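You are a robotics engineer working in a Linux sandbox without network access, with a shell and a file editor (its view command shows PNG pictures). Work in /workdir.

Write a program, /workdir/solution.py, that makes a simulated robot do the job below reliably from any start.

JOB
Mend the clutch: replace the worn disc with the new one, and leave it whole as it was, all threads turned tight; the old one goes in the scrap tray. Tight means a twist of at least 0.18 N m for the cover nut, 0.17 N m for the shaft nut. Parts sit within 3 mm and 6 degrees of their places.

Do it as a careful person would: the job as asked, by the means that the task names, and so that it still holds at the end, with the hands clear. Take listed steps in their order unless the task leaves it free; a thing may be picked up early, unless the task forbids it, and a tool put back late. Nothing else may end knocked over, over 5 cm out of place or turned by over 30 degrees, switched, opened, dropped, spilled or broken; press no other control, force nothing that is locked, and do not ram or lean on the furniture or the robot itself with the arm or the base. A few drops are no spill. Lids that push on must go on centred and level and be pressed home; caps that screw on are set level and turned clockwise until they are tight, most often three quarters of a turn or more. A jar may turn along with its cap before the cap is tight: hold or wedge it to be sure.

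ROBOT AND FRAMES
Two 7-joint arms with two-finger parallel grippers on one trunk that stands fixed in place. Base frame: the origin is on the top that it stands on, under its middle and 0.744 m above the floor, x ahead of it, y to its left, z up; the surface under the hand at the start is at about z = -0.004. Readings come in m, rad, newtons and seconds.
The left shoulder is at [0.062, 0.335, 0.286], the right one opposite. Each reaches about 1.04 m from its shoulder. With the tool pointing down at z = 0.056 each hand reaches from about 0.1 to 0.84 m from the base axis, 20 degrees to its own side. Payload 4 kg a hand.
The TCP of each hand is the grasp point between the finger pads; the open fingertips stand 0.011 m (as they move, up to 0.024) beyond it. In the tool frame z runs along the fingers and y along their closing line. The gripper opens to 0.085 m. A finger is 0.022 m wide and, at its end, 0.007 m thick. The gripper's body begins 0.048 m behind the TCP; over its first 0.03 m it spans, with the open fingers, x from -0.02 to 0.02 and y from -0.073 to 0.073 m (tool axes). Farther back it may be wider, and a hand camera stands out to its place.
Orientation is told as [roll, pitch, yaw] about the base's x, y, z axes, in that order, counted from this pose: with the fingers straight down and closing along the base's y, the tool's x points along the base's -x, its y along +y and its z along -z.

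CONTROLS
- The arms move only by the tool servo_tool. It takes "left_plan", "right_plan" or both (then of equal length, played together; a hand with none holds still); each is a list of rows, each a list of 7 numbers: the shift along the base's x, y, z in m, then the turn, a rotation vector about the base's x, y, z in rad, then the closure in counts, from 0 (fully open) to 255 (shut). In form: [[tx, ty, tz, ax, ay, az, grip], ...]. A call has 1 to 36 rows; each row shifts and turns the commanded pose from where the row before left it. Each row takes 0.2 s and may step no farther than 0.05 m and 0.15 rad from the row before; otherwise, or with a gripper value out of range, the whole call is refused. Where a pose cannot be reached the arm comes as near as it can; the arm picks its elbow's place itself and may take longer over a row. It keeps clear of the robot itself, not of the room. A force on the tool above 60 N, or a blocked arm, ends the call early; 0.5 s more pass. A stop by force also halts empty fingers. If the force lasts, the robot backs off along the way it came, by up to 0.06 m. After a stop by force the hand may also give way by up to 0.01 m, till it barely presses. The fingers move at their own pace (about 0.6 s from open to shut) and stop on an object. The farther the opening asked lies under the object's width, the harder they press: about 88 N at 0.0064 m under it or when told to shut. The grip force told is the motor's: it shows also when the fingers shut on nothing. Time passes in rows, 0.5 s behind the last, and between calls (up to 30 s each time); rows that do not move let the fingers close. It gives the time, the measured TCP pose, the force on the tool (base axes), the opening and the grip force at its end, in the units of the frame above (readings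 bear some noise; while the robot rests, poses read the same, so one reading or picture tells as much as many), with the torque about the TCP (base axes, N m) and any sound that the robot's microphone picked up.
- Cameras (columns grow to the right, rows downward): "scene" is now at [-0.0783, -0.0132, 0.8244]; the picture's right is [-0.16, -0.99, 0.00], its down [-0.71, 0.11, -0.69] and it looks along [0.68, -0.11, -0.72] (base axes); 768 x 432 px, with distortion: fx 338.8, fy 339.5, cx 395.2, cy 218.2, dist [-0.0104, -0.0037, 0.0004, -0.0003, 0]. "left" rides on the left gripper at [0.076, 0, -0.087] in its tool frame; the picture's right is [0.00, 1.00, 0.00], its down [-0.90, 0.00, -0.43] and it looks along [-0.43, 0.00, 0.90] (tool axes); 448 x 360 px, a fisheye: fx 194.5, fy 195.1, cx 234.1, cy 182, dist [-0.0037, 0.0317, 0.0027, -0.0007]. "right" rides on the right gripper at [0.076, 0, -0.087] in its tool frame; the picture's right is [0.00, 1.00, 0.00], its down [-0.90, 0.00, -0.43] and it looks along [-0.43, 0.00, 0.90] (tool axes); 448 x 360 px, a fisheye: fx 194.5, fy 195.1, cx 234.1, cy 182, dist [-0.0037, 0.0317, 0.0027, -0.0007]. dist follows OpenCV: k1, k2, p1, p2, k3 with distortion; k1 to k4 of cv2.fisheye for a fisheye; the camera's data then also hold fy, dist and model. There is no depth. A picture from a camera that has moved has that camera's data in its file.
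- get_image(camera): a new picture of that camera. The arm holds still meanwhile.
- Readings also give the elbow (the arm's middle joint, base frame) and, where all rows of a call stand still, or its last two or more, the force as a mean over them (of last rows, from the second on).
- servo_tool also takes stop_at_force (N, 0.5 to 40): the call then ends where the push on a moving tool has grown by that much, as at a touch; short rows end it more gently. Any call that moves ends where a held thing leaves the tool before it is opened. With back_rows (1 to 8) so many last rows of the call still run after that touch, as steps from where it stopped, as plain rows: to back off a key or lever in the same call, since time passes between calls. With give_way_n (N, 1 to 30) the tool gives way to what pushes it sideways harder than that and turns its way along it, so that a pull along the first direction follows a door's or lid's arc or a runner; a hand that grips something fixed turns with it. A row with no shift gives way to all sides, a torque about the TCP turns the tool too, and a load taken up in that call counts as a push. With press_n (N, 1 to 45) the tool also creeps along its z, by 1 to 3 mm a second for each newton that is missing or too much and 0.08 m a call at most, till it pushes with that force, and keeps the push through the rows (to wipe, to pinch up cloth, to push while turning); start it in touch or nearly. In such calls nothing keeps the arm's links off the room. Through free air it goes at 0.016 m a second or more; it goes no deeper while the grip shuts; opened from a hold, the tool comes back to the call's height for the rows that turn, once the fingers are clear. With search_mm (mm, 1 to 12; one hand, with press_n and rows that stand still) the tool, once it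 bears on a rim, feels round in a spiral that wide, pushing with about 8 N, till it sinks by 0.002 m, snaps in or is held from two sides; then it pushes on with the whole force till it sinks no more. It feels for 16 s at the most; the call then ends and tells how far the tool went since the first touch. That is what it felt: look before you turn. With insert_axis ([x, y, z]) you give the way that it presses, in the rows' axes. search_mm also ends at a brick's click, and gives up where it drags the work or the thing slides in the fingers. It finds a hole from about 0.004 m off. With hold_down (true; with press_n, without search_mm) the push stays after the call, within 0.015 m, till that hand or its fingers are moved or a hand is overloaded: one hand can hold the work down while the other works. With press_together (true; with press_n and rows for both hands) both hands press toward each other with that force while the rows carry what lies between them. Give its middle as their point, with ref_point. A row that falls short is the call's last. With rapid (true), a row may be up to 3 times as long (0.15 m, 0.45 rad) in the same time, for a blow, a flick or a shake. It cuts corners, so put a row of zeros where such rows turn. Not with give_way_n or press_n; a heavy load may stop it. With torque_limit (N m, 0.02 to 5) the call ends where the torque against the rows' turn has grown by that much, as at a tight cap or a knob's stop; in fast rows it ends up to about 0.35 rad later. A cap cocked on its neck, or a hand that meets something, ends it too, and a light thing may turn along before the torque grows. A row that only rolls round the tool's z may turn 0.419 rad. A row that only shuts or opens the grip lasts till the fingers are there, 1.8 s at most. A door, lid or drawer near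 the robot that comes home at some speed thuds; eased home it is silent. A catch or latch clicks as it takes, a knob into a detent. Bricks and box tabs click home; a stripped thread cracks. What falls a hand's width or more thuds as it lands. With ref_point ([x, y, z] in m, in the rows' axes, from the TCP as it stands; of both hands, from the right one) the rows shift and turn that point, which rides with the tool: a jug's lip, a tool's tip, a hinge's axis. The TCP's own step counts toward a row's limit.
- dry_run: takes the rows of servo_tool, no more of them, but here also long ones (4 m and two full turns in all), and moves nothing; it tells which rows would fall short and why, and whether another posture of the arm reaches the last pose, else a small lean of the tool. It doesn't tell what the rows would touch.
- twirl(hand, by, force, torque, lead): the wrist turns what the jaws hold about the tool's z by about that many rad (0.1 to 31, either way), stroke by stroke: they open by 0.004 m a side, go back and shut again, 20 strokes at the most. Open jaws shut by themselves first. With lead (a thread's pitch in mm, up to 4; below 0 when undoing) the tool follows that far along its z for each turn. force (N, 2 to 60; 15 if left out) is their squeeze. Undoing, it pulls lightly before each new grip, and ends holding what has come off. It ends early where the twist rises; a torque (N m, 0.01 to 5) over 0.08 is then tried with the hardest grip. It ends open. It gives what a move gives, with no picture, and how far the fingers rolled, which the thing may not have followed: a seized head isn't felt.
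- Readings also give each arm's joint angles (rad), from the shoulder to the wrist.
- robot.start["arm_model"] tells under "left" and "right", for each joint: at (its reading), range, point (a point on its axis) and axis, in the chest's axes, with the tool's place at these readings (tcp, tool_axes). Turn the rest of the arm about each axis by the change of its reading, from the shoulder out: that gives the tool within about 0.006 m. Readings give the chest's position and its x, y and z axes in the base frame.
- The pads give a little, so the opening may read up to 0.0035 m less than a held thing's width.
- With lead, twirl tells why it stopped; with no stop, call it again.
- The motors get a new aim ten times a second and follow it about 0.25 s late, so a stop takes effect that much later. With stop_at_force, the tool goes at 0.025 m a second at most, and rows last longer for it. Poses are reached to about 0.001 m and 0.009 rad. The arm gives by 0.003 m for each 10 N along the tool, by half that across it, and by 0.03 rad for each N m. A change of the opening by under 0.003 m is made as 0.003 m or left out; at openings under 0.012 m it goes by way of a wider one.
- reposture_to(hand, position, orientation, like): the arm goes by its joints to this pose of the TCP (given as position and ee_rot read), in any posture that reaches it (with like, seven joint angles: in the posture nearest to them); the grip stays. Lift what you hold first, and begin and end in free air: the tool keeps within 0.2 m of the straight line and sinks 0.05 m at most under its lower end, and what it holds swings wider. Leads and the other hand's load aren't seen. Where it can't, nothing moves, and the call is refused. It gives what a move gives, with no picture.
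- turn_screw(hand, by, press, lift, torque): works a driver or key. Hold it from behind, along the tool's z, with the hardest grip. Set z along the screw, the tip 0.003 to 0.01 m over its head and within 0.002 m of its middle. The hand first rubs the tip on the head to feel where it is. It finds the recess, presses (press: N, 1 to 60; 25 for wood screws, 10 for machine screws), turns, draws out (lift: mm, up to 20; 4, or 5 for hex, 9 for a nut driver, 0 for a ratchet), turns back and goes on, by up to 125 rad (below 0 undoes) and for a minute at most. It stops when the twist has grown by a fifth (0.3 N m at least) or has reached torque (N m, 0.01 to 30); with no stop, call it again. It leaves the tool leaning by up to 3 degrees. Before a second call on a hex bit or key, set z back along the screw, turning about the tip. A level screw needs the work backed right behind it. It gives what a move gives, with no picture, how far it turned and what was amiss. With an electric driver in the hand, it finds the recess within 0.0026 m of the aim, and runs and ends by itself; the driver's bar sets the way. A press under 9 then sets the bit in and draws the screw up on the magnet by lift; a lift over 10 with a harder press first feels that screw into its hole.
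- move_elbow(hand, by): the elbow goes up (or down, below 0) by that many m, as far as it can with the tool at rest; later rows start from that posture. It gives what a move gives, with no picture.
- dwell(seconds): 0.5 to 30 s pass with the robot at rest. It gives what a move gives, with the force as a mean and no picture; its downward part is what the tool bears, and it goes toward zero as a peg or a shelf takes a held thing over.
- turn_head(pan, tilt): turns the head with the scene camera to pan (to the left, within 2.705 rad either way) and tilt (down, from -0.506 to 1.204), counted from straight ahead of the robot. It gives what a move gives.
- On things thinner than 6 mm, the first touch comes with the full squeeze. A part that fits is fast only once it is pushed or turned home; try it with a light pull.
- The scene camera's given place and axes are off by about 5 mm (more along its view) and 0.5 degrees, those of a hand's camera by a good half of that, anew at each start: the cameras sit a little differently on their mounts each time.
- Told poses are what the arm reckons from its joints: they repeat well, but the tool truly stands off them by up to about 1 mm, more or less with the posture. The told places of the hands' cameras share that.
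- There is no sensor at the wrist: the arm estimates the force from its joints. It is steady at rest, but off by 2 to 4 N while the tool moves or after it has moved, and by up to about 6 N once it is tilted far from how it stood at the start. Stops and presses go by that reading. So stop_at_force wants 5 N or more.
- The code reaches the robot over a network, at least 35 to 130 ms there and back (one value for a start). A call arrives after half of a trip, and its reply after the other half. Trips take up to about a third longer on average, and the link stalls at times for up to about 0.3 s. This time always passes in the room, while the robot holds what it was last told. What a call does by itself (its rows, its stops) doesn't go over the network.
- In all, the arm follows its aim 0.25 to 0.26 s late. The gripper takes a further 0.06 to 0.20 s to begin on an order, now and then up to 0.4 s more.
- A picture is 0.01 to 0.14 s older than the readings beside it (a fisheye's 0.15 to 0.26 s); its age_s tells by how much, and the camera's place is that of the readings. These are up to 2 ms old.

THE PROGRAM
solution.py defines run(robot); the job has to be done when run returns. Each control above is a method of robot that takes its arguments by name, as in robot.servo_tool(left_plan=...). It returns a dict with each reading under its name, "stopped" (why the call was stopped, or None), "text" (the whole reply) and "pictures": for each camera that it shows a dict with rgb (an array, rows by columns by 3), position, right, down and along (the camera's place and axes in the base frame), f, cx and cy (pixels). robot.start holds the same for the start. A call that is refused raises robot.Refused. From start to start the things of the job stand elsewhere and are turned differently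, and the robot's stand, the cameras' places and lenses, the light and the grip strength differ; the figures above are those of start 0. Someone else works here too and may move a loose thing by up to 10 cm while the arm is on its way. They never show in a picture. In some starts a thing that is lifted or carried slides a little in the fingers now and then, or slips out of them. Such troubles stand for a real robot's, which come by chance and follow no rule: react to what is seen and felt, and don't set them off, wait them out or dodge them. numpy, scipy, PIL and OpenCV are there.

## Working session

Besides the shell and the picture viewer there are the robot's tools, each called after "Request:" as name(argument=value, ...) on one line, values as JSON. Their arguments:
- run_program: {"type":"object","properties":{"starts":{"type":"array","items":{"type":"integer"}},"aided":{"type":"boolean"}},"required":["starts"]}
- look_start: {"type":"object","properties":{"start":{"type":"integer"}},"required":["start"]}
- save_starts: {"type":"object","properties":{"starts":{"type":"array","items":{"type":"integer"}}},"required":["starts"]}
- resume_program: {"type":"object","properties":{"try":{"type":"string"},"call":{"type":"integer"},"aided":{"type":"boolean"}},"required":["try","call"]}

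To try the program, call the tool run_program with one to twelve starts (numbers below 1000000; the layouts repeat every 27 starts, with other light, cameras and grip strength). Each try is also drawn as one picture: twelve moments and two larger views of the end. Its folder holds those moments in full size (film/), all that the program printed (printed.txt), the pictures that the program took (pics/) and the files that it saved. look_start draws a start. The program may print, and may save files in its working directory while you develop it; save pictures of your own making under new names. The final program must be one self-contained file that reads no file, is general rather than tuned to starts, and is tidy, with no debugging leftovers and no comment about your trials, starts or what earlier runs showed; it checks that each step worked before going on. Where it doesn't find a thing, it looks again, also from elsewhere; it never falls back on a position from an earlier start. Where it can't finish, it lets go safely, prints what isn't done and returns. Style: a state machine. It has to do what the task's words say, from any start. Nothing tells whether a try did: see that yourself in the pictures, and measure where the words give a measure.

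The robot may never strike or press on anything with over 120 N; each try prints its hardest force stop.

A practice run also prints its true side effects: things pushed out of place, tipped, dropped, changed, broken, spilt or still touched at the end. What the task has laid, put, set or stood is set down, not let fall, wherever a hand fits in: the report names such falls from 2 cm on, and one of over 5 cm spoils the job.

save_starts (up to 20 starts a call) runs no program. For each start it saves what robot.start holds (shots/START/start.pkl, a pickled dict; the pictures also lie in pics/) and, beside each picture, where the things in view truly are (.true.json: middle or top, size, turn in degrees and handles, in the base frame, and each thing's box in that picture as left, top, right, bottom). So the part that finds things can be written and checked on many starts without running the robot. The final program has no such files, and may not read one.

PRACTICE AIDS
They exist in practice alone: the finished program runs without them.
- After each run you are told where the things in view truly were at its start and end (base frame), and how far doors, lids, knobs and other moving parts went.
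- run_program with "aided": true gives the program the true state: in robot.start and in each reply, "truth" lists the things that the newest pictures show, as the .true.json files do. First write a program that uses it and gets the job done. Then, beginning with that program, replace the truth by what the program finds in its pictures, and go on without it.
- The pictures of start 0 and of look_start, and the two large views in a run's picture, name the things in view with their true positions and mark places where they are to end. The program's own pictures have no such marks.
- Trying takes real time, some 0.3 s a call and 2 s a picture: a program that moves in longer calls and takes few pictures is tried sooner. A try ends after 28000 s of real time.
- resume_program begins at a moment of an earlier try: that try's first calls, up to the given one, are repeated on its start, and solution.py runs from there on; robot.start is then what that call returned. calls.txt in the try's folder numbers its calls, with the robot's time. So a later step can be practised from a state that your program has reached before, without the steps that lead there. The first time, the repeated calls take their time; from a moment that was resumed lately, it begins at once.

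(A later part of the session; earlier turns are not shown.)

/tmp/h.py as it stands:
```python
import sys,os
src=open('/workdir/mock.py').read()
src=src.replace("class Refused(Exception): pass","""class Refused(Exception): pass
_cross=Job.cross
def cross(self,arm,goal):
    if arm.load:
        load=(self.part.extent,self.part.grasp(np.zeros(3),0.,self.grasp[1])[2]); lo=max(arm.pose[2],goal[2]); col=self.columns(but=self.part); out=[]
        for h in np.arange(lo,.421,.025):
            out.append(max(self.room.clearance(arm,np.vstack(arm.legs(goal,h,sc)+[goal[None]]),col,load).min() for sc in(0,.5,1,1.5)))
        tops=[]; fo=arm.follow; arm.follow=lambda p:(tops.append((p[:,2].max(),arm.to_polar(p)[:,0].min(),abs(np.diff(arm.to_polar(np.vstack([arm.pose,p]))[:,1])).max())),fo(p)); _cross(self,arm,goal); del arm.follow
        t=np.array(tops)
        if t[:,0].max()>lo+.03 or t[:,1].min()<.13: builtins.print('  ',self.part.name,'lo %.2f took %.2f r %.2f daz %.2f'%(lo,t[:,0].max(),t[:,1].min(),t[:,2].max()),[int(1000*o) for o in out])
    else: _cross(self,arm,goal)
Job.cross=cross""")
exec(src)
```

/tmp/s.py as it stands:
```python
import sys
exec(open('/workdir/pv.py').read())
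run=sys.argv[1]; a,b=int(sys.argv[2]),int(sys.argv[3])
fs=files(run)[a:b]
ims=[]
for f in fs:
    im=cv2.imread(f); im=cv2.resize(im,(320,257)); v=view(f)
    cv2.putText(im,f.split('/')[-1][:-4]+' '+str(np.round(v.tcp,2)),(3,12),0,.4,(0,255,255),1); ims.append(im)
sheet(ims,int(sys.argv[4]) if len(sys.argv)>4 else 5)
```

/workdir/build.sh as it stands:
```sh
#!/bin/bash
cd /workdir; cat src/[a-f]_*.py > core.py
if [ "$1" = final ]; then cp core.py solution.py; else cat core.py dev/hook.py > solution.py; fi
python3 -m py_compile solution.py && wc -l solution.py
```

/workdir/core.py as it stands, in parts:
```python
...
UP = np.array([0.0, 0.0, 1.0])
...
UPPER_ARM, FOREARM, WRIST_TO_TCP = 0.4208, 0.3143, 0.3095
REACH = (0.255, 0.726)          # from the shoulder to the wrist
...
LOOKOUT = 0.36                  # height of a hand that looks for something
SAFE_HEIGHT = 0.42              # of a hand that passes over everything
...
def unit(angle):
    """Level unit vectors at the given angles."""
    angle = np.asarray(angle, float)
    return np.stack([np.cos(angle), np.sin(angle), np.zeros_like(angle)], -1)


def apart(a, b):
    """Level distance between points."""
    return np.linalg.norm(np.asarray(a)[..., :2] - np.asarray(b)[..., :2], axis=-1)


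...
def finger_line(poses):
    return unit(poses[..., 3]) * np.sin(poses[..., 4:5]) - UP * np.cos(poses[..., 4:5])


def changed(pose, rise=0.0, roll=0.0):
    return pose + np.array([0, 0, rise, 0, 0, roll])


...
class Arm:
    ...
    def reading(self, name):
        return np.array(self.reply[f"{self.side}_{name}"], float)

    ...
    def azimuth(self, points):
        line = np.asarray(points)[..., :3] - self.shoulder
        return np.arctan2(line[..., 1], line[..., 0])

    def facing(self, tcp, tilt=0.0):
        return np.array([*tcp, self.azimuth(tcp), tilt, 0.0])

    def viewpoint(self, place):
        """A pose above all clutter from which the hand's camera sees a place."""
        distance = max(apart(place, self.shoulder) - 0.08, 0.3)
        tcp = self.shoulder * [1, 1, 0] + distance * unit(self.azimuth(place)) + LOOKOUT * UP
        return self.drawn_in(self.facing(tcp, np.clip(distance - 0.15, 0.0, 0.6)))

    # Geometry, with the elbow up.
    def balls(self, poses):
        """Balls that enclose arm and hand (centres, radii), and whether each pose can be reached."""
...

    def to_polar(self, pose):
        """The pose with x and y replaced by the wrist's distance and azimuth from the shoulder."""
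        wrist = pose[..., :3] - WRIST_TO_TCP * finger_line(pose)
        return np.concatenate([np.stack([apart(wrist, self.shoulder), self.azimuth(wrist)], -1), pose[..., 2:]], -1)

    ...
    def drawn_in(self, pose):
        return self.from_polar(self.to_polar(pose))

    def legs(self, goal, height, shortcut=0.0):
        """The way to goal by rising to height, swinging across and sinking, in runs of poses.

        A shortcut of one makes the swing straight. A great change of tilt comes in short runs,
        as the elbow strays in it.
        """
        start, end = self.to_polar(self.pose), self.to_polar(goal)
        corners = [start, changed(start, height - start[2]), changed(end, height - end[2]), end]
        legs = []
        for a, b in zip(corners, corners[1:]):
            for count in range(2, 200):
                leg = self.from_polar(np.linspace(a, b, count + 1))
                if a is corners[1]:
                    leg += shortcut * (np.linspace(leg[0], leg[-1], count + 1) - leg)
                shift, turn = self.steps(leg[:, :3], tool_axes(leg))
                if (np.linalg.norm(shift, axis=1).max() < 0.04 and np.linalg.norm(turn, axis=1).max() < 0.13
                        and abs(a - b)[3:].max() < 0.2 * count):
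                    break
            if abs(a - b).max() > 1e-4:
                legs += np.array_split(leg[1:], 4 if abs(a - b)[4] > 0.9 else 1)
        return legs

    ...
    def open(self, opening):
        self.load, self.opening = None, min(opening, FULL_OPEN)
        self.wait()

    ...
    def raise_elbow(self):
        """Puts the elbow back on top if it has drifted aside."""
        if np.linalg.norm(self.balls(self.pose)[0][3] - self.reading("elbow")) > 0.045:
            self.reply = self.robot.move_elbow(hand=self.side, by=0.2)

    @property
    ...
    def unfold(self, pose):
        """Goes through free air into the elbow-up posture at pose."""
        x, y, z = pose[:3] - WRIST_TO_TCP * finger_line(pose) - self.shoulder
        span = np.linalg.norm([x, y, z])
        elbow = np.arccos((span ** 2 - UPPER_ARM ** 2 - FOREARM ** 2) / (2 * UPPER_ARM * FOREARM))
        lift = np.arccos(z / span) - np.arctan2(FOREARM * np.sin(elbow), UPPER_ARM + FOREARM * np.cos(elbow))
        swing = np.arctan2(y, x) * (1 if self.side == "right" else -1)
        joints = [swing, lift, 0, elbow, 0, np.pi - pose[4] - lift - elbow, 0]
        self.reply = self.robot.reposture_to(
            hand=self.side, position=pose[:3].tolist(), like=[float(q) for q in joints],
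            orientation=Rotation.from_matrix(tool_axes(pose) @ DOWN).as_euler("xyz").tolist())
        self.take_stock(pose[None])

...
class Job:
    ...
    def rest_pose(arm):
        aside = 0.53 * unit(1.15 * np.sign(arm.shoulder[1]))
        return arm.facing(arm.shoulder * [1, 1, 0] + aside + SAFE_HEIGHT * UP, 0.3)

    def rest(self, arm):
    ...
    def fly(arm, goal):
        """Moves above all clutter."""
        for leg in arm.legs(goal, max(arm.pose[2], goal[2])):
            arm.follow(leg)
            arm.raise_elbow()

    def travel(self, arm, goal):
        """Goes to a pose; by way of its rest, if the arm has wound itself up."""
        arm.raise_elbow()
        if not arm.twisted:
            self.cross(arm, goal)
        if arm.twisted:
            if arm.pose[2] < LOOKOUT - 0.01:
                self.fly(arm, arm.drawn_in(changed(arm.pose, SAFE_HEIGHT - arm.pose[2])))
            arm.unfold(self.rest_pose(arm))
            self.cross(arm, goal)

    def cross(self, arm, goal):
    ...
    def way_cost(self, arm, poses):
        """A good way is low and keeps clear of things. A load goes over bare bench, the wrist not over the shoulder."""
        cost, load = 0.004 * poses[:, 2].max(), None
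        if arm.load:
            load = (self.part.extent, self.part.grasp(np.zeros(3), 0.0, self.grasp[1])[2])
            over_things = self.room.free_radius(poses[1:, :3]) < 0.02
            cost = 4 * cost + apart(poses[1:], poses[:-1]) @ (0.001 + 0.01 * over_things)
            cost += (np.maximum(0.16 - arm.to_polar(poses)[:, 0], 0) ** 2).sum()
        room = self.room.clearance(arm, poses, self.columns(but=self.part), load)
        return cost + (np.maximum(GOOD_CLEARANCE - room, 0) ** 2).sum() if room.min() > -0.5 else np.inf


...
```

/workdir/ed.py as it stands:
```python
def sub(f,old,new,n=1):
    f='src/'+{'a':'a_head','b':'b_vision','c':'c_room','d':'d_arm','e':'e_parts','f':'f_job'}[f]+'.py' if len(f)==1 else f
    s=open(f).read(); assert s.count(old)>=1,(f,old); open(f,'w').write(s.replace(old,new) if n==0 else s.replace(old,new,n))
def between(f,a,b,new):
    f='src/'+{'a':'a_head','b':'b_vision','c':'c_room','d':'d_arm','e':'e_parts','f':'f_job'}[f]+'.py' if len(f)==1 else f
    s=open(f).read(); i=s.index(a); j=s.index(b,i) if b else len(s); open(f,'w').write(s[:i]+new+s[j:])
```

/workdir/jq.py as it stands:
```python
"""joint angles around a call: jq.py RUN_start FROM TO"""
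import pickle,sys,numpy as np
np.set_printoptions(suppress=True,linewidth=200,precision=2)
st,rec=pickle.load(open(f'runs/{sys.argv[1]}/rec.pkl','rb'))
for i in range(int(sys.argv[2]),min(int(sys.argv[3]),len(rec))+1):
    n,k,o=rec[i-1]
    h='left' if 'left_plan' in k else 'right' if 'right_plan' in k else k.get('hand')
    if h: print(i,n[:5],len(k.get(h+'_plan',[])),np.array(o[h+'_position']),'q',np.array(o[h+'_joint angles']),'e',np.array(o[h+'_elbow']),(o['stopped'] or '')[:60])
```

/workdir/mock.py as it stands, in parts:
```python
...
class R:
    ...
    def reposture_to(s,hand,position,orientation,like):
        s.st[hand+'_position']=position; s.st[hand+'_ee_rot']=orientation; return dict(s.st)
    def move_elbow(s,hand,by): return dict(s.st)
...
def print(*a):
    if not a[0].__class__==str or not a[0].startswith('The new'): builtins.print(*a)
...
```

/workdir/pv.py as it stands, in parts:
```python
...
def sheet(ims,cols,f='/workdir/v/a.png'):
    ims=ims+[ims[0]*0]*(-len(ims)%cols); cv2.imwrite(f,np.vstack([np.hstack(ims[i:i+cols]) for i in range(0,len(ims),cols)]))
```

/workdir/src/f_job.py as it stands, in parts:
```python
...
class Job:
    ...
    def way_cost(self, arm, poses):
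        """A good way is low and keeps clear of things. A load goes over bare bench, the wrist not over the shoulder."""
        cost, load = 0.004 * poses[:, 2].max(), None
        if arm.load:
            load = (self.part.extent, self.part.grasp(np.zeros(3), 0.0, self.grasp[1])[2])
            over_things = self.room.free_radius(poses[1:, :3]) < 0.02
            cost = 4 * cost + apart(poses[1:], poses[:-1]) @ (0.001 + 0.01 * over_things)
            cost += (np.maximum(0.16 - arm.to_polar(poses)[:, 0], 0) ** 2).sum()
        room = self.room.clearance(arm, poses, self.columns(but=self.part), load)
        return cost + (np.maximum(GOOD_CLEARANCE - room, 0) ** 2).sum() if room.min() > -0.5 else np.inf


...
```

```bash
cd /workdir && for r in 036_start139 036_start152 039_start156 040_start152 043_start196 043_start223; do for n in $(grep reposture runs/$r/calls.txt | tail -n +3 | cut -d' ' -f1); do echo "$r $n"; python3 jq.py $r $((n-1)) $n 2>&1 | tail -2; done; done; python3 jq.py 043_start223 169 174; grep -n reposture runs/040_start152/log.txt | cut -c1-100;  grep -n reposture runs/039_start156/log.txt | cut -c1-100
```

```text
036_start139 82
81 servo 2 [0.28 0.82 0.42] q [-0.83  0.33  0.51  1.18 -0.21  1.38  0.15] e [0.15 0.44 0.68] 
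82 repos 0 [0.28 0.82 0.42] q [-1.15  0.32  0.02  1.15 -0.01  1.37  0.01] e [0.11 0.45 0.69] 
036_start139 85
84 servo 2 [ 0.28 -0.82  0.42] q [-1.01  0.31  0.23  1.17 -0.1   1.36  0.07] e [ 0.12 -0.44  0.69] 
85 repos 0 [ 0.28 -0.82  0.42] q [-1.15  0.32  0.    1.16 -0.    1.36  0.  ] e [ 0.11 -0.45  0.69] 
036_start152 84
83 servo 2 [0.28 0.82 0.42] q [-0.83  0.33  0.51  1.18 -0.21  1.38  0.15] e [0.15 0.43 0.68] 
84 repos 0 [0.28 0.82 0.42] q [-1.15  0.32  0.01  1.16 -0.01  1.37  0.01] e [0.11 0.45 0.69] 
036_start152 87
86 servo 2 [ 0.28 -0.82  0.42] q [-1.17  0.32 -0.02  1.16  0.01  1.37 -0.  ] e [ 0.11 -0.45  0.69] 
87 repos 0 [ 0.28 -0.82  0.42] q [-1.17  0.32 -0.02  1.16  0.01  1.37 -0.  ] e [ 0.11 -0.45  0.69] 
039_start156 229
228 move_ 0 [0.22 0.06 0.42] q [-0.24  0.21 -1.54  1.47 -2.93 -1.67  2.91] e [0.14 0.36 0.7 ] 
229 repos 0 [0.28 0.82 0.42] q [-1.18  0.32 -0.04  1.16  0.01  1.37 -0.01] e [0.11 0.45 0.69] 
040_start152 184
183 servo 9 [ 0.91 -0.51  0.42] q [-0.2   0.76 -0.25  1.01  1.29  0.5  -1.26] e [ 0.34 -0.39  0.59] 
184 repos 0 [ 0.28 -0.82  0.42] q [-1.18  0.31 -0.04  1.16  0.01  1.36 -0.01] e [ 0.1  -0.45  0.69] 
040_start152 208
207 servo 9 [ 0.91 -0.51  0.42] q [-0.2   0.75 -0.23  1.03  1.31  0.49 -1.29] e [ 0.34 -0.39  0.59] 
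208 repos 0 [ 0.28 -0.82  0.42] q [-1.17  0.32 -0.03  1.16  0.01  1.37  0.  ] e [ 0.11 -0.45  0.69] 
043_start196 573
572 move_ 0 [0.13 0.2  0.42] q [ 1.64 -0.23  0.76  1.74 -0.15  1.92  2.4 ] e [0.07 0.42 0.7 ] 
573 repos 0 [0.28 0.82 0.42] q [-1.14  0.32  0.02  1.16 -0.    1.37  0.01] e [0.11 0.45 0.69] 
043_start196 686
685 servo 6 [0.3  0.17 0.42] q [-1.51  0.07 -2.57  1.66  0.5   1.64 -1.78] e [0.04 0.36 0.71] 
686 repos 0 [0.28 0.82 0.42] q [-1.16  0.32 -0.01  1.16  0.01  1.37 -0.  ] e [0.11 0.45 0.69] 
043_start223 180
179 move_ 0 [0.12 0.14 0.42] q [ 1.38 -0.14  0.34  1.66 -0.15  1.83  2.4 ] e [0.06 0.39 0.7 ] 
180 repos 0 [0.28 0.82 0.42] q [-1.14  0.31  0.02  1.17 -0.01  1.35  0.01] e [0.11 0.45 0.69] 
169 servo 9 [0.3  0.18 0.17] q [ 0.92  0.06  0.06  2.36  0.46  0.65 -1.51] e [0.08 0.31 0.71] 
170 servo 2 [0.3  0.18 0.2 ] q [ 0.91  0.    0.05  2.3   0.41  0.75 -1.45] e [0.07 0.33 0.71] 
171 servo 29 [0.12 0.14 0.2 ] q [ 2.84 -0.49  1.5   2.26  0.26  1.1   1.94] e [0.25 0.38 0.66] 
172 move_ 0 [0.12 0.14 0.2 ] q [ 2.83 -0.26  1.71  2.26  0.04  1.06  2.3 ] e [0.16 0.35 0.69] 
173 servo 4 [0.12 0.14 0.13] q [ 3.06 -0.74  1.64  2.38  0.58  0.95  1.61] e [0.34 0.34 0.6 ] 
4:#3 l reposture_to> [278.4 818.7 419.7] F1,-2,-1 Tz0.08 w85.3 g0
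7:#6 r reposture_to> [278.5 -818.3 419.7] F-0,-1,-1 Tz0.07 w85.3 g0
222:#184 r reposture_to> [278.3 -818.4 420.8] F-0,0,0 Tz0.15 w25.5 g0
249:#208 r reposture_to> [278.0 -818.4 420.3] F-0,-0,0 Tz0.13 w25.5 g0
4:#3 l reposture_to> [278.3 818.5 419.6] F1,0,-2 Tz-0.12 w85.1 g0
7:#6 r reposture_to> [278.2 -818.8 420.3] F-0,2,0 Tz0.00 w85.1 g0
278:#229 l reposture_to> [279.0 818.8 420.0] F-0,0,-2 Tz-0.12 w25.5 g0 T[318 473 50] y-94 t0
```

```bash
cd /workdir && python3 - <<'E'
exec(open('/workdir/ed.py').read())
sub('d','''        A shortcut of one makes the swing straight. A great change of tilt comes in short runs,
        as the elbow strays in it.
''','''        A shortcut of one makes the swing straight. Great turns come in short runs, as the elbow strays in them.
''')
sub('d','''                legs += np.array_split(leg[1:], 4 if abs(a - b)[4] > 0.9 else 1)
''','''                turn = abs((a - b) @ [0, -1, 0, 1, 0, 1])
                legs += np.array_split(leg[1:], 4 if abs(a - b)[4] > 0.9 else int(turn / 1.3) + 1)
''')
sub('d','''    def to_polar(self, pose):''','''    def joints(self, poses):
        """The joint angles of the usual posture, for a hand that faces away from the shoulder."""
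        x, y, z = np.moveaxis(poses[..., :3] - WRIST_TO_TCP * finger_line(poses) - self.shoulder, -1, 0)
        span = np.clip(np.sqrt(x * x + y * y + z * z), *REACH)
        elbow = np.arccos((span ** 2 - UPPER_ARM ** 2 - FOREARM ** 2) / (2 * UPPER_ARM * FOREARM))
        lift = np.arctan2(np.hypot(x, y), z) - np.arctan2(FOREARM * np.sin(elbow), UPPER_ARM + FOREARM * np.cos(elbow))
        swing = np.arctan2(y, x) * (1 if self.side == "right" else -1)
        return [swing, lift, 0, elbow, 0, np.pi - poses[..., 4] - lift - elbow, 0]

    def to_polar(self, pose):''')
between('d','''        x, y, z = pose[:3] - WRIST_TO_TCP * finger_line(pose) - self.shoulder
''','''        self.reply = self.robot.reposture_to(''','')
sub('d','like=[float(q) for q in joints],','like=[float(q) for q in self.joints(pose)],')
sub('d','''        if np.linalg.norm(self.balls(self.pose)[0][3] - self.reading("elbow")) > 0.045:
            self.reply = self.robot.move_elbow(hand=self.side, by=0.2)
''','''        for allowed in (0.045, 0.08):
            if np.linalg.norm(self.balls(self.pose)[0][3] - self.reading("elbow")) > allowed:
                self.reply = self.robot.move_elbow(hand=self.side, by=0.2)
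''')
sub('f','''        """Goes to a pose; by way of its rest, if the arm has wound itself up."""''','''        """Goes to a pose, and unwinds the arm on the way if it has wound itself up."""''')
sub('f','''            if arm.pose[2] < LOOKOUT - 0.01:
                self.fly(arm, arm.drawn_in(changed(arm.pose, SAFE_HEIGHT - arm.pose[2])))
            arm.unfold(self.rest_pose(arm))
            self.cross(arm, goal)
''','''            self.unwind(arm)
            self.cross(arm, goal)

    def unwind(self, arm):
        """Brings an arm into its usual posture above all clutter, which is easiest with the upper arm upright."""
        if arm.pose[2] < LOOKOUT - 0.01:
            self.fly(arm, arm.drawn_in(changed(arm.pose, SAFE_HEIGHT - arm.pose[2])))
        for pose in (arm.aloft(FOREARM + 0.02, arm.to_polar(arm.pose)[1]), self.rest_pose(arm)):
            try:
                return arm.unfold(pose)
            except self.robot.Refused as refusal:
                print(f"unwinding the {arm.side} arm: {refusal}")
''')
sub('f','''        aside = 0.53 * unit(1.15 * np.sign(arm.shoulder[1]))
        return arm.facing(arm.shoulder * [1, 1, 0] + aside + SAFE_HEIGHT * UP, 0.3)
''','''        return arm.aloft(0.53, 1.15 * np.sign(arm.shoulder[1]), 0.3)
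''')
sub('d','''    def viewpoint(self, place):
        """A pose above all clutter from which the hand's camera sees a place."""
        distance = max(apart(place, self.shoulder) - 0.08, 0.3)
        tcp = self.shoulder * [1, 1, 0] + distance * unit(self.azimuth(place)) + LOOKOUT * UP
        return self.drawn_in(self.facing(tcp, np.clip(distance - 0.15, 0.0, 0.6)))
''','''    def aloft(self, distance, azimuth, tilt=0.0, height=SAFE_HEIGHT):
        """A pose above all clutter, counted from the shoulder."""
        return self.drawn_in(self.facing(self.shoulder * [1, 1, 0] + distance * unit(azimuth) + height * UP, tilt))

    def viewpoint(self, place):
        """A pose from which the hand's camera sees a place."""
        distance = max(apart(place, self.shoulder) - 0.08, 0.3)
        return self.aloft(distance, self.azimuth(place), np.clip(distance - 0.15, 0.0, 0.6), LOOKOUT)
''')
sub('f','''        """A good way is low and keeps clear of things. A load goes over bare bench, the wrist not over the shoulder."""
''','''        """A good way is low and keeps clear of things.

        With a load it also leads over bare bench and keeps the upper arm off upright, where the arm winds up.
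        """
''')
sub('f','''            cost += (np.maximum(0.16 - arm.to_polar(poses)[:, 0], 0) ** 2).sum()
''','''            cost += 0.02 * (np.maximum(0.15 - arm.joints(poses)[1], 0) ** 2).sum()
''')
E
./build.sh; sed -i 's/abs(np.diff(arm.to_polar(np.vstack(\[arm.pose,p\]))\[:,1\])).max()/-arm.joints(p)[1].min()/; s/or t\[:,1\].min()<.13/or t[:,2].max()>-.05/; s/daz/-lift/' /tmp/h.py; python3 /tmp/h.py 7 21 25 | cut -c1-70;  P=1 python3 mock.py 7 21 25; python3 - <<'E'
exec(open('/workdir/pv.py').read())
sheet([cv2.imread(f'/workdir/v/p{s}.png') for s in (7,21,25)],3)
E
```

```text
1770 solution.py
   spacer lo 0.18 took 0.18 r 0.18 -lift 0.06 [7, 19, 24, 24, 24, 24, 
   cover nut lo 0.11 took 0.18 r 0.25 -lift -0.05 [-24, -24, -8, 7, 11
   cover lo 0.21 took 0.21 r 0.24 -lift 0.03 [7, 20, 24, 24, 24, 24, 2
   spring lo 0.18 took 0.20 r 0.18 -lift 0.09 [-22, 19, 32, 44, 40, 38
   worn disc lo 0.18 took 0.21 r 0.23 -lift -0.03 [7, 19, 32, 43, 40, 
   spring lo 0.18 took 0.21 r 0.18 -lift 0.10 [-22, 12, 12, 12, 12, 12
   cover lo 0.22 took 0.22 r 0.24 -lift 0.04 [12, 13, 13, 13, 13, 13, 
   cover nut lo 0.19 took 0.26 r 0.33 -lift -0.11 [1, 1, 7, 16, 16, 16
   cover nut lo 0.19 took 0.19 r 0.25 -lift -0.04 [12, 32, 32, 32, 32,
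   spacer lo 0.18 took 0.18 r 0.18 -lift 0.08 [12, 12, 12, 12, 12, 12,
7 left cpu 8 min 39 {} ['worn disL0.5@0.20,-0.01']
   cover nut lo 0.11 took 0.18 r 0.24 -lift -0.04 [-28, -23, -11, 13, 
   cover lo 0.20 took 0.20 r 0.27 -lift -0.05 [7, 19, 26, 26, 26, 26, 
   new disc lo 0.18 took 0.33 r 0.26 -lift 0.08 [-40, -22, -21, -17, 1
   cover lo 0.21 took 0.21 r 0.26 -lift -0.02 [12, 12, 12, 12, 12, 12,
   cover nut lo 0.18 took 0.18 r 0.24 -lift -0.04 [12, 33, 33, 33, 33,
21 left cpu 12 min 27 {} ['worn disL0.5@0.16,-0.07']
   spacer lo 0.18 took 0.23 r 0.34 -lift -0.19 [1, 12, 21, 27, 27, 27,
   cover nut lo 0.11 took 0.19 r 0.26 -lift -0.07 [-28, -27, -13, -13,
   cover lo 0.21 took 0.39 r 0.38 -lift -0.16 [-8, 0, 0, 0, 0, 0, 0, 0
   new disc lo 0.19 took 0.34 r 0.32 -lift -0.05 [-12, -12, -12, -12, 
   cover lo 0.22 took 0.39 r 0.38 -lift -0.16 [-3, -1, -1, -1, -1, -1,
   cover nut lo 0.19 took 0.34 r 0.30 -lift 0.03 [-26, -4, 12, 25, 26,
   spacer lo 0.18 took 0.23 r 0.34 -lift -0.19 [2, 12, 12, 12, 12, 12,
25 right cpu 8 min 37 {} ['worn disR0.5@0.17,0.07']
7 carried 7.83 high 0.36 over 0.23 ['cover n']
21 carried 8.30 high 0.70 over 0.73 ['new dis']
25 carried 11.41 high 3.75 over 1.51 ['cover', 'new dis', 'cover n']
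```

View /workdir/v/a.png

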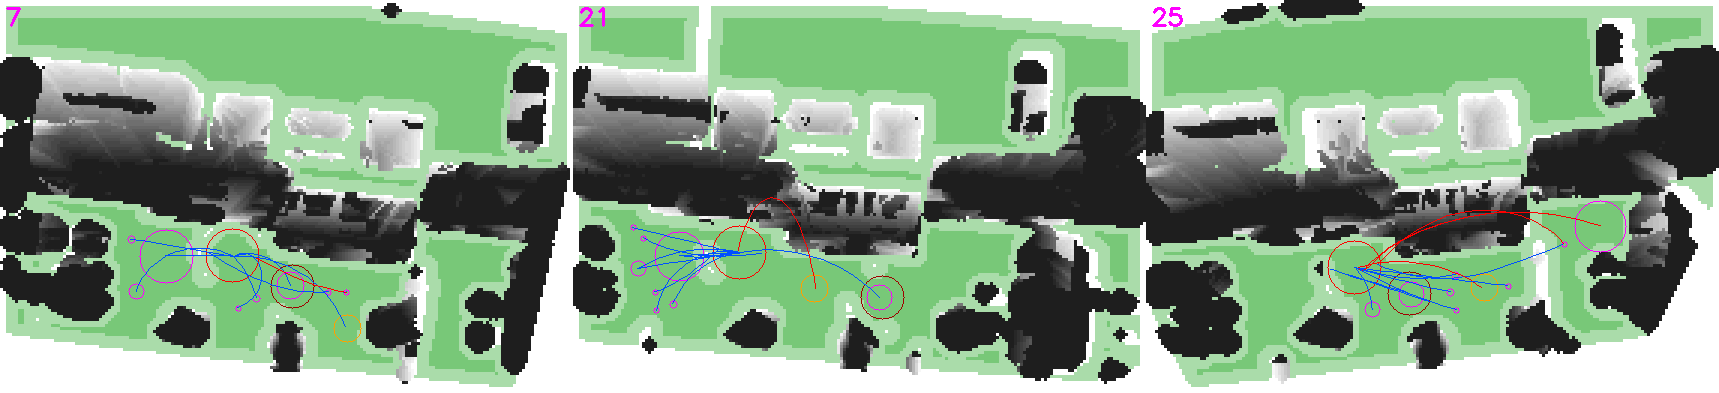

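```bash
cd /workdir && sed -i 's/(0.001 + 0.01 \* over_things)/(0.001 + 0.03 * over_things)/; s/cost += 0.02 \* (np.maximum(0.15 - arm.joints(poses)\[1\], 0) \*\* 2).sum()/cost += 0.02 * np.clip(0.12 - arm.joints(poses)[1].min(), 0, 0.12)/' src/f_job.py; ./build.sh;  python3 /tmp/h.py 7 21 25 | cut -c1-50;  P=1 python3 mock.py 7 21 25; python3 - <<'E'
exec(open('/workdir/pv.py').read())
sheet([cv2.imread(f'/workdir/v/p{s}.png') for s in (7,21,25)],3)
E
for s in 191 198 206 223; do echo == $s; n=$(grep -n -m1 'fingers did not find' runs/043_start$s/log.txt | cut -d: -f1); sed -n "$((n-9)),$((n+1))p" runs/043_start$s/log.txt | cut -c1-150; grep -A40 'fingers did not find' runs/043_start$s/log.txt | grep -m1 inspect; done
```

```text
1770 solution.py
   shaft nut lo 0.18 took 0.20 r 0.25 -lift -0.02 
   pulley lo 0.17 took 0.20 r 0.21 -lift 0.05 [7, 
   spacer lo 0.18 took 0.23 r 0.21 -lift 0.10 [7, 
   cover nut lo 0.11 took 0.18 r 0.25 -lift -0.05 
   cover lo 0.21 took 0.24 r 0.23 -lift 0.10 [7, 2
   spring lo 0.18 took 0.20 r 0.18 -lift 0.09 [-22
   worn disc lo 0.18 took 0.21 r 0.19 -lift 0.07 [
   spring lo 0.18 took 0.21 r 0.18 -lift 0.10 [-22
   cover lo 0.22 took 0.24 r 0.23 -lift 0.11 [12, 
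   cover nut lo 0.19 took 0.26 r 0.33 -lift -0.11 
   cover nut lo 0.19 took 0.19 r 0.25 -lift -0.04 
   spacer lo 0.18 took 0.23 r 0.21 -lift 0.11 [12,
   pulley lo 0.18 took 0.20 r 0.21 -lift 0.06 [12,
7 left cpu 8 min 39 {} ['worn disL0.5@0.20,-0.01']
   cover nut lo 0.11 took 0.26 r 0.25 -lift 0.08 [
   cover lo 0.20 took 0.23 r 0.26 -lift 0.01 [7, 1
   worn disc lo 0.17 took 0.22 r 0.14 -lift 0.25 [
   new disc lo 0.18 took 0.28 r 0.06 -lift 0.61 [-
   cover lo 0.21 took 0.23 r 0.26 -lift 0.02 [12, 
   cover nut lo 0.18 took 0.26 r 0.25 -lift 0.08 [
21 left cpu 12 min 50 {} ['worn disL0.5@0.16,-0.07
   spacer lo 0.18 took 0.23 r 0.34 -lift -0.19 [1,
   cover nut lo 0.11 took 0.19 r 0.26 -lift -0.07 
   cover nut lo 0.11 took 0.26 r 0.22 -lift 0.15 [
   cover lo 0.21 took 0.39 r 0.20 -lift 0.28 [-8, 
   spring lo 0.18 took 0.35 r 0.27 -lift 0.08 [-25
   new disc lo 0.19 took 0.34 r 0.32 -lift -0.05 [
   spring lo 0.18 took 0.33 r 0.27 -lift 0.07 [-25
   cover lo 0.22 took 0.39 r 0.20 -lift 0.28 [-3, 
   cover nut lo 0.19 took 0.26 r 0.22 -lift 0.16 [
   spacer lo 0.18 took 0.23 r 0.34 -lift -0.19 [2,
25 right cpu 8 min 44 {} ['worn disR0.5@0.17,0.07'
7 carried 8.18 high 0.36 over 0.00 ['cover n']
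21 carried 8.38 high 0.33 over 0.21 ['new dis']
25 carried 12.08 high 5.60 over 0.37 ['cover n', 'cover', 'spring', 'new dis']
== 191
  .. match_rings [739.8 -458.4 -6.5] 1.12
  .. inspect [740.0 -460.0 -6.5] edge 0.38
#517 r > [741.5 -460.1 108.6] F2,-1,0 Tz0.05 w57.2 g0
#518 r [-1.7 0.3 -33.5] r-0.04 > [739.7 -460.1 75.0] F1,-0,0 Tz0.03 w57.2 g0
#519 r z-21.4 stop_a=7.0> [740.6 -460.0 54.0] F1,1,-0 Tz-0.03 w57.2 g0
#520 r > [740.5 -460.0 53.7] F1,1,-0 Tz-0.04 w57.2 g0
#521 r r-1.57 > [739.6 -460.1 53.7] F1,0,-2 Tz0.19 w57.2 g0
#522 r > [739.6 -460.2 53.8] F1,0,-2 Tz0.19 w33.2 g0
#523 r > [739.6 -460.2 53.7] F1,-0,-2 Tz0.19 w33.2 g0
!! pick_up cover: the fingers did not find it
== recover cover t=901 call 523
  .. inspect [784.8 -495.0 -6.5] edge 0.37
== 198
#431 r > [776.4 54.4 80.0] F2,-2,2 Tz0.19 w85.1 g0
#432 pic 30 right
  .. match_rings [782.2 64.4 -8.2] 1.17
  .. inspect [778.1 62.5 -8.2] edge 0.45
#433 r > [776.4 54.4 80.1] F2,-2,2 Tz0.18 w46.5 g0
#434 r [-2.1 1.9 -29.7] r0.01 > [775.1 56.4 53.1] F1,-3,1 Tz0.07 w46.5 g0
#435 r z-25.1 stop_a=7.0> [774.5 56.0 24.4] F1,-2,3 Tz0.19 w46.5 g0
#436 r > [774.5 56.0 24.7] F1,-2,3 Tz0.18 w22.4 g0
#437 r > [774.6 56.0 24.8] F1,-2,3 Tz0.18 w22.4 g0
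!! pick_up new disc: the fingers did not find it
== recover new disc t=817 call 437
  .. inspect [713.3 112.0 -8.2] edge 0.47
== 206
  .. inspect [739.8 -159.0 -9.9] edge 0.61
#582 r > [739.1 -159.8 79.6] F-1,-0,0 Tz-0.13 w40.4 g0
#583 r [0.6 1.0 -34.2] > [740.9 -158.0 48.2] F-2,1,2 Tz-0.06 w40.4 g0
#584 r z-20.8 stop_a=7.0> [740.5 -158.3 30.2] F-2,1,-0 Tz-0.14 w40.4 g0 stopped in row 5: TOUCH
#585 r z1.5 > [739.7 -158.5 31.6] F-3,-0,-0 Tz-0.09 w40.4 g0
#586 r > [739.6 -158.6 31.2] F-2,-0,-0 Tz-0.10 w40.4 g0
#587 r r-1.57 > [739.1 -159.2 32.0] F-2,-0,-0 Tz-0.06 w40.4 g0
#588 r > [739.6 -159.2 33.6] F-3,-1,3 Tz-0.23 w16.4 g1
#589 r > [739.7 -159.2 33.6] F-3,-1,3 Tz-0.23 w16.4 g0
!! pick_up cover nut: the fingers did not find it
== recover cover nut t=1082 call 589
  .. inspect [739.6 -159.6 -9.9] edge 0.61
== 223
  .. match_rings [180.6 -216.0 -2.1] 1.19
  .. inspect [180.1 -219.8 -2.1] edge 0.64
#698 l > [181.5 -220.1 89.0] F1,-2,0 Tz-0.09 w41.6 g0
#699 l [-0.7 0.3 -33.7] > [180.3 -219.8 55.3] F-2,-1,-0 Tz-0.17 w41.6 g0
#700 l z-21.5 stop_a=7.0> [180.1 -218.9 33.2] F-0,-0,2 Tz-0.20 w41.6 g0
#701 l > [180.2 -219.4 33.8] F-0,0,2 Tz-0.18 w41.6 g0
#702 l z-0.2 r-1.57 > [180.3 -219.6 33.1] F-1,-1,0 Tz-0.20 w41.6 g0
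#703 l > [180.2 -219.7 33.1] F-1,-1,0 Tz-0.20 w17.5 g0
#704 l > [180.2 -219.7 33.1] F-1,-1,0 Tz-0.19 w17.5 g0
!! pick_up cover nut: the fingers did not find it
== recover cover nut t=1072 call 704
  .. inspect [248.3 -147.9 -2.1] edge 0.60
```

View /workdir/v/a.png

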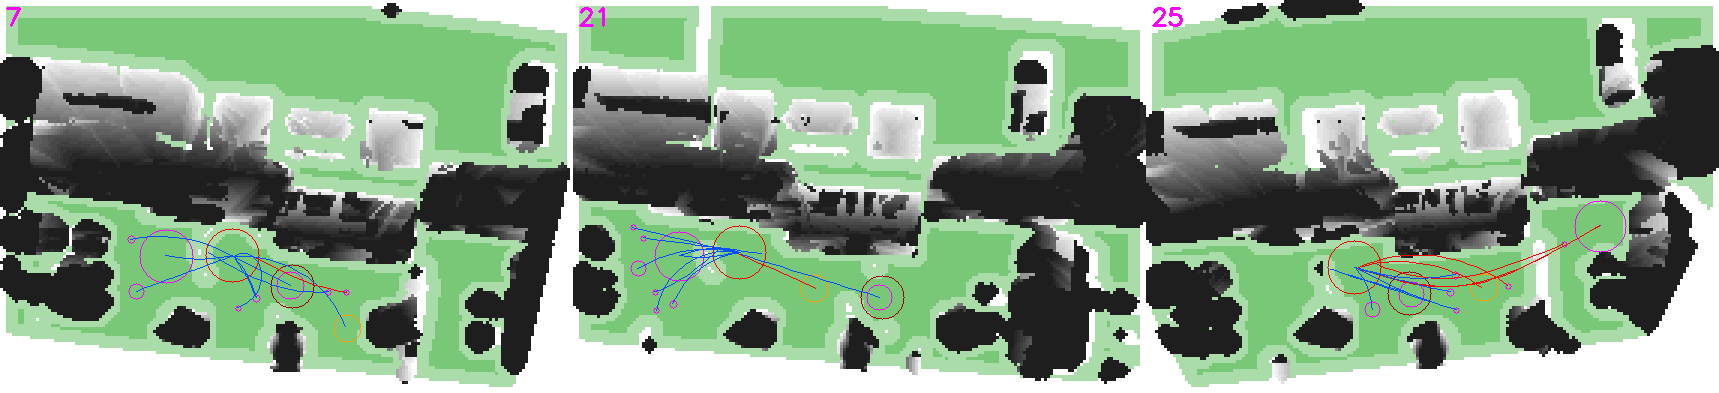

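```bash
cd /workdir && sed -i 's/cost += 0.02 \* np.clip(0.12 - arm.joints(poses)\[1\].min(), 0, 0.12)/cost += 0.02 * max(0.12 - arm.joints(poses)[1].min(), 0)/' src/f_job.py; python3 - <<'E'
import glob,re
tot=0; fh=[]; sd=[]
for f in sorted(glob.glob('/workdir/runs/0[34][0-9]_*/log.txt')):
    L=open(f).read().split('\n'); st=''
    for i,l in enumerate(L):
        if l.startswith('=='): st=' '.join(l.split()[1:-3])
        if 'stop_a=7' in l and st.split()[0] in('pick_up','take_off'):
            tot+=1
            if 'TOUCH' in l:
                z0=float(re.findall(r'> \[\S+ \S+ (\S+)\]',L[i-1])[0]) if '> [' in L[i-1] else 0; dz=float(re.findall(r' z(\S+)',l)[0]); z=float(re.findall(r'> \[\S+ \S+ (\S+)\]',l)[0])
                print(f.split('/')[-2],st,'early %.1f'%(z-z0-dz),re.findall(r'F\S+',L[i-1]),re.findall(r'F\S+',l),re.findall(r'row \d+',l))
        if 'feel_height' in l: fh.append((st.split()[0],float(re.findall(r'\[(.*)\]',l)[0]),int(re.findall(r'F\S+,(\S+)',L[i-2])[0])-int(re.findall(r'F\S+,(\S+)',L[i-1])[0])))
        if 'too early' in l: print('  ',f.split('/')[-2],l,re.findall(r'F\S+',L[i-2]),L[i-1][-95:])
print(tot)
import numpy as np
for k in('measure','tighten'): 
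    a=np.array([x[1:] for x in fh if x[0]==k]); print(k,len(a),np.percentile(a,[0,5,50,95,100],axis=0).T)
E
```

```text
032_start109 pick_up shaft nut early 22.8 ['F3,-6,7'] ['F1,-1,2'] ['row 3']
032_start109 pick_up shaft nut early 21.7 ['F4,-4,6'] ['F0,-1,0'] ['row 3']
032_start109 pick_up shaft nut early 21.7 ['F2,-2,7'] ['F1,-1,2'] ['row 3']
032_start109 pick_up shaft nut early 23.0 ['F2,-2,5'] ['F2,-2,1'] ['row 3']
032_start109 pick_up shaft nut early 22.7 ['F0,-4,7'] ['F-0,-1,2'] ['row 3']
   032_start129 !! park cover nut: it touches down too early ['F-1,4,1'] #829 l z-40.0 stop_a=6> [218.0 265.5 36.1] F-0,3,-0 Tz-0.14 w25.6 g71 stopped in row 5: TOUCH
033_start109 pick_up shaft nut early 18.3 ['F1,-0,2'] ['F3,-1,3'] ['row 4']
033_start109 pick_up shaft nut early 18.7 ['F1,-2,1'] ['F4,-1,2'] ['row 4']
033_start109 pick_up shaft nut early 18.6 ['F1,-1,2'] ['F2,1,2'] ['row 4']
033_start109 pick_up shaft nut early 21.4 ['F5,-4,7'] ['F0,-1,2'] ['row 3']
037_start146 pick_up spring early 6.1 ['F1,0,2'] ['F-0,-1,-1'] ['row 6']
   037_start146 !! park spring: it touches down too early ['F2,-0,0'] =6> [830.2 -122.4 31.7] F1,-0,1 Tz-0.02 w24.0 g44 T[840 -117 -5] y91 t0 stopped in row 6: TOUCH
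043_start191 pick_up new disc early 16.7 ['F-2,-1,0'] ['F-0,-1,2'] ['row 5']
   043_start191 !! park new disc: it touches down too early ['F-2,-1,-2'] #437 l z-40.0 stop_a=6> [756.6 -95.8 36.5] F-2,-1,-0 Tz0.24 w31.2 g90 stopped in row 6: TOUCH
043_start206 pick_up cover nut early 2.8 ['F-2,1,2'] ['F-2,1,-0'] ['row 5']
   043_start223 !! park pulley: it touches down too early ['F-3,-2,1'] #185 l z-40.0 stop_a=6> [580.5 -137.9 33.3] F-1,-2,-1 Tz-0.22 w58.1 g58 stopped in row 6: TOUCH
661
measure 48 [[-3.2   -2.665 -1.5    0.43   1.1  ]
 [ 0.     1.     2.     4.     4.   ]]
tighten 87 [[ 0.2  0.3  0.5  0.7  0.9]
 [-1.   0.   2.   4.   5. ]]
```

```bash
cd /workdir && n=$(grep -n -m1 'slipped' runs/043_start191/log.txt | cut -d: -f1); sed -n "$((n-2)),$((n+50))p" runs/043_start191/log.txt | grep -v " pic \|move_elbow" | cut -c1-130; python3 /tmp/s.py 043_start191 29 41 4
```

```text
#403 l z35.2 > [855.0 202.7 82.1] F-1,0,-2 Tz-0.11 w29.7 g72
#404 l [-98.9 -298.2 0.0] r-0.65 > [799.5 34.9 82.1] F-2,-2,0 Tz0.16 w22.4 g0 stopped in row 5: the held thing left the tool
!! park new disc: it slipped out of the fingers
== recover new disc t=718 call 404
#405 l > [799.9 34.4 81.5] F-1,-2,-0 Tz0.05 w42.5 g0
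#406 l z30.0 r0.00 > [799.5 35.3 111.2] F-2,-0,0 Tz-0.14 w42.5 g0
#407 l z0.5 > [799.5 35.3 111.2] F-1,-0,0 Tz-0.15 w42.5 g0
== search new disc t=722 call 407
#408 l > [799.4 34.6 112.0] F-3,-1,0 Tz0.02 w85.1 g0
#409 l [-49.0 18.8 248.3] > [750.2 53.9 360.5] F-2,-0,1 Tz0.05 w85.1 g0
#410 l [-22.4 -53.1 -0.2] r0.06 > [728.0 0.2 360.6] F-2,-2,1 Tz0.15 w85.1 g0
#411 l > [727.9 0.6 359.9] F-1,-1,1 Tz0.12 w85.1 g0
#413 l > [727.9 0.6 360.0] F-2,-1,1 Tz0.12 w85.1 g0
#414 l [-4.9 128.1 -0.3] r0.16 > [723.0 128.7 359.7] F-2,-1,0 Tz0.06 w85.1 g0
#415 l > [722.9 128.9 359.8] F-3,-1,-0 Tz0.09 w85.1 g0
#417 l > [723.0 128.9 359.7] F-3,-1,-0 Tz0.10 w85.1 g0
#418 l [-115.6 -58.9 0.1] r-0.15 > [606.9 69.7 359.6] F-2,-1,0 Tz-0.01 w85.1 g0
#419 l > [607.3 69.7 359.5] F-1,-0,1 Tz-0.08 w85.1 g0
== pick_up new disc t=736 call 420
  .. route (0.019, 'left', 0.38, '[760.0 -100.0 -6.5]')
#421 l > [607.3 69.8 359.5] F-1,0,0 Tz-0.11 w85.1 g0
#422 l [169.5 57.6 0.2] r0.17 > [777.0 127.5 360.2] F-2,-0,0 Tz0.00 w85.1 g0
#423 l [65.0 -18.9 -277.9] > [842.0 108.2 82.8] F-1,-2,0 Tz0.11 w85.1 g0
#424 l > [842.0 108.5 82.7] F-2,-1,1 Tz0.12 w85.1 g0
  .. match_rings [831.5 104.9 -6.5] 0.98
  .. inspect [826.3 106.8 -6.5] edge 0.27
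#426 l > [842.0 108.5 82.7] F-2,-1,1 Tz0.13 w46.0 g0
#427 l [-21.2 0.0 -30.2] r-0.01 > [819.8 108.3 52.3] F-2,-1,0 Tz0.05 w46.0 g0
#428 l z-25.2 stop_a=7.0> [821.2 108.7 43.8] F-0,-1,2 Tz-0.04 w46.0 g0 stopped in row 5: TOUCH
#429 l z1.5 > [820.5 108.6 45.1] F-2,-2,1 Tz0.08 w46.0 g0
#430 l > [820.8 107.9 46.4] F-3,-2,4 Tz-0.05 w31.2 g90
#431 l > [820.8 107.9 46.4] F-2,-2,4 Tz-0.06 w31.2 g91
  .. seen_in_hand [-14.8 -0.4 51.0] offset [-14.5 -0.6 51.1]
#433 l z20.1 > [820.5 108.5 64.7] F-1,-0,-1 Tz-0.02 w31.2 g90
== deliver new disc t=755 call 433
  .. route (0.019, 'left', 0.38, '[760.0 -100.0 -6.5]')
== park new disc t=755 call 433
#434 l z17.2 > [820.9 108.3 82.2] F-2,-1,-1 Tz0.07 w31.2 g90
#435 l [-64.7 -204.2 -0.0] r-0.53 > [755.3 -95.8 82.7] F-2,-1,-2 Tz0.00 w31.2 g91
#436 l z-27.3 > [756.2 -95.7 56.4] F-2,-1,-2 Tz0.11 w31.2 g90
#437 l z-40.0 stop_a=6> [756.6 -95.8 36.5] F-2,-1,-0 Tz0.24 w31.2 g90 stopped in row 6: TOUCH
!! park new disc: it touches down too early
== recover new disc t=765 call 437
#438 l z30.0 > [756.6 -94.9 65.9] F-1,-2,-1 Tz0.07 w31.2 g90
#439 l z0.3 > [756.3 -95.6 66.4] F-1,-1,-1 Tz0.07 w31.2 g90
== retake new disc t=767 call 439
  .. parking_spot ('new disc', '[860.0 200.0]')
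== park new disc t=767 call 439
```

View /workdir/v/a.png

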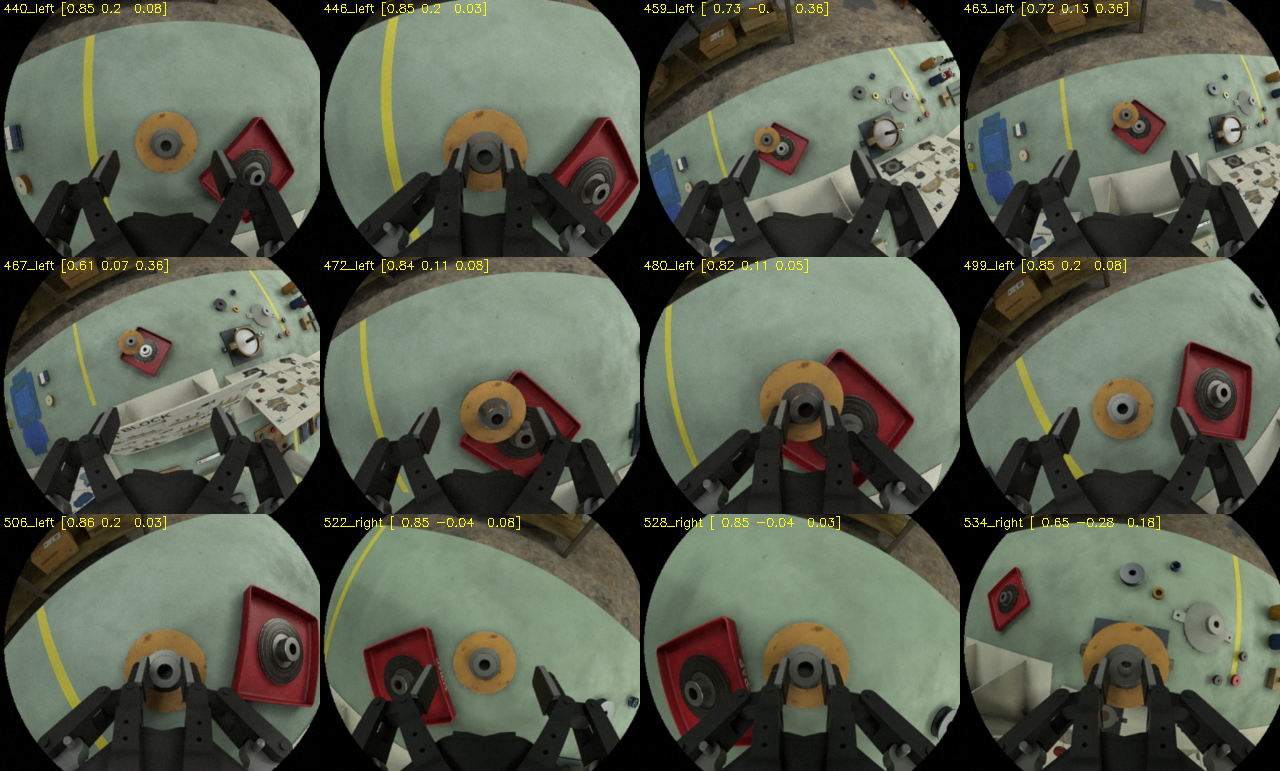

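```bash
cd /workdir && python3 - <<'E'
exec(open('/workdir/ed.py').read())
between('f','    def travel(self, arm, goal):','    def unwind(','''    def travel(self, arm, goal):
        """Goes to a pose. An arm that has wound itself up is unwound first; an empty one also on arriving."""
        arm.raise_elbow()
        for _ in range(2):
            if arm.twisted:
                self.unwind(arm)
            self.cross(arm, goal)
            if arm.load or not arm.twisted:
                return

''')
sub('f','arm.aloft(FOREARM + 0.02,','arm.aloft(FOREARM + 0.05,')
E
bash all.sh | cut -c1-50 | awk '{printf "%s | ", $0}'; ./build.sh; awk 'length>120' core.py; sed -n '/def travel/,$p' src/f_job.py
```

```text
 1 0 right cpu 8 min 28 {} ['worn disR0.5@0.71,-0. |  1 1 right cpu 10 min 15 {'pick_up new disc': 14}  |  1 2 right cpu 18 min 10 {'pick_up new disc': 10}  |  1 3 right cpu 10 min 21 {} ['worn disR0.5@0.78,-0 |  1 4 right cpu 7 min 20 {} ['worn disR0.5@0.85,-0. |  1 5 right cpu 17 min 32 {} ['worn disR0.5@0.85,-0 |  1 6 right cpu 11 min 31 {} ['worn disR0.5@0.77,-0 |  1 7 left cpu 5 min 39 {} ['worn disL0.5@0.20,-0.0 |  1 8 right cpu 12 min 32 {} ['worn disR0.5@0.79,-0 |  1 10 right cpu 12 min 28 {} ['worn disR0.5@0.79,- |  1 11 right cpu 12 min 26 {} ['worn disR0.5@0.80,0 |  1 12 right cpu 17 min 17 {} ['worn disR0.5@0.80,- |  1 13 right cpu 11 min 28 {} ['worn disR0.5@0.78,- |  1 14 right cpu 10 min 42 {} ['worn disR0.5@0.79,- |  1 15 right cpu 10 min 11 {'pick_up new disc': 10} |  1 16 right cpu 16 min 35 {} ['worn disR0.5@0.87,- |  1 17 right cpu 13 min 35 {} ['worn disR0.5@0.74,- |  1 18 right cpu 11 min 33 {} ['worn disR0.5@0.75,- |  1 19 right cpu 12 min 35 {} ['worn disR0.5@0.82,- |  1 20 right cpu 3 min 31 {} ['worn disR0.5@0.82,0. |  1 21 left cpu 9 min 50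 {} ['worn disL0.5@0.16,-0. |  1 22 right cpu 4 min 42 {} ['worn disR0.5@0.78,0. |  1 23 right cpu 11 min 18 {} ['worn disR0.5@0.80,0 |  1 24 right cpu 4 min 36 {} ['worn disR0.5@0.74,0. |  1 25 right cpu 5 min 44 {} ['worn disR0.5@0.17,0. |  1 26 right cpu 8 min 21 {} ['worn disR0.5@0.81,-0 | 1771 solution.py
    def travel(self, arm, goal):
        """Goes to a pose. An arm that has wound itself up is unwound first; an empty one also on arriving."""
        arm.raise_elbow()
        for _ in range(2):
            if arm.twisted:
                self.unwind(arm)
            self.cross(arm, goal)
            if arm.load or not arm.twisted:
                return

    def unwind(self, arm):
        """Brings an arm into its usual posture above all clutter, which is easiest with the upper arm upright."""
        if arm.pose[2] < LOOKOUT - 0.01:
            self.fly(arm, arm.drawn_in(changed(arm.pose, SAFE_HEIGHT - arm.pose[2])))
        for pose in (arm.aloft(FOREARM + 0.05, arm.to_polar(arm.pose)[1]), self.rest_pose(arm)):
            try:
                return arm.unfold(pose)
            except self.robot.Refused as refusal:
                print(f"unwinding the {arm.side} arm: {refusal}")

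    def cross(self, arm, goal):
        """Goes to a pose by the best of some ways."""
        lowest = max(arm.pose[2], goal[2])
        ways = [arm.legs(goal, height, shortcut)
                for height in np.arange(lowest, max(lowest, SAFE_HEIGHT) + 0.001, 0.025)
                for shortcut in ((0.0, 0.5, 1.0, 1.5) if arm.load else (0.0,))]
        costs = [self.way_cost(arm, np.vstack([*legs, goal])) for legs in ways]
        if min(costs) == np.inf:
            raise Trouble("there is no way for the arm")
        for leg in ways[np.argmin(costs)]:
            arm.follow(leg)
            arm.raise_elbow()

    def way_cost(self, arm, poses):
        """A good way is low and keeps clear of things.

        With a load it also leads over bare bench and keeps the upper arm off upright, where the arm winds up.
        """
        cost, load = 0.004 * poses[:, 2].max(), None
        if arm.load:
            load = (self.part.extent, self.part.grasp(np.zeros(3), 0.0, self.grasp[1])[2])
            over_things = self.room.free_radius(poses[1:, :3]) < 0.02
            cost = 4 * cost + apart(poses[1:], poses[:-1]) @ (0.001 + 0.03 * over_things)
            cost += 0.02 * max(0.12 - arm.joints(poses)[1].min(), 0)
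        room = self.room.clearance(arm, poses, self.columns(but=self.part), load)
        return cost + (np.maximum(GOOD_CLEARANCE - room, 0) ** 2).sum() if room.min() > -0.5 else np.inf


def run(robot):
    Job(robot).run()
```

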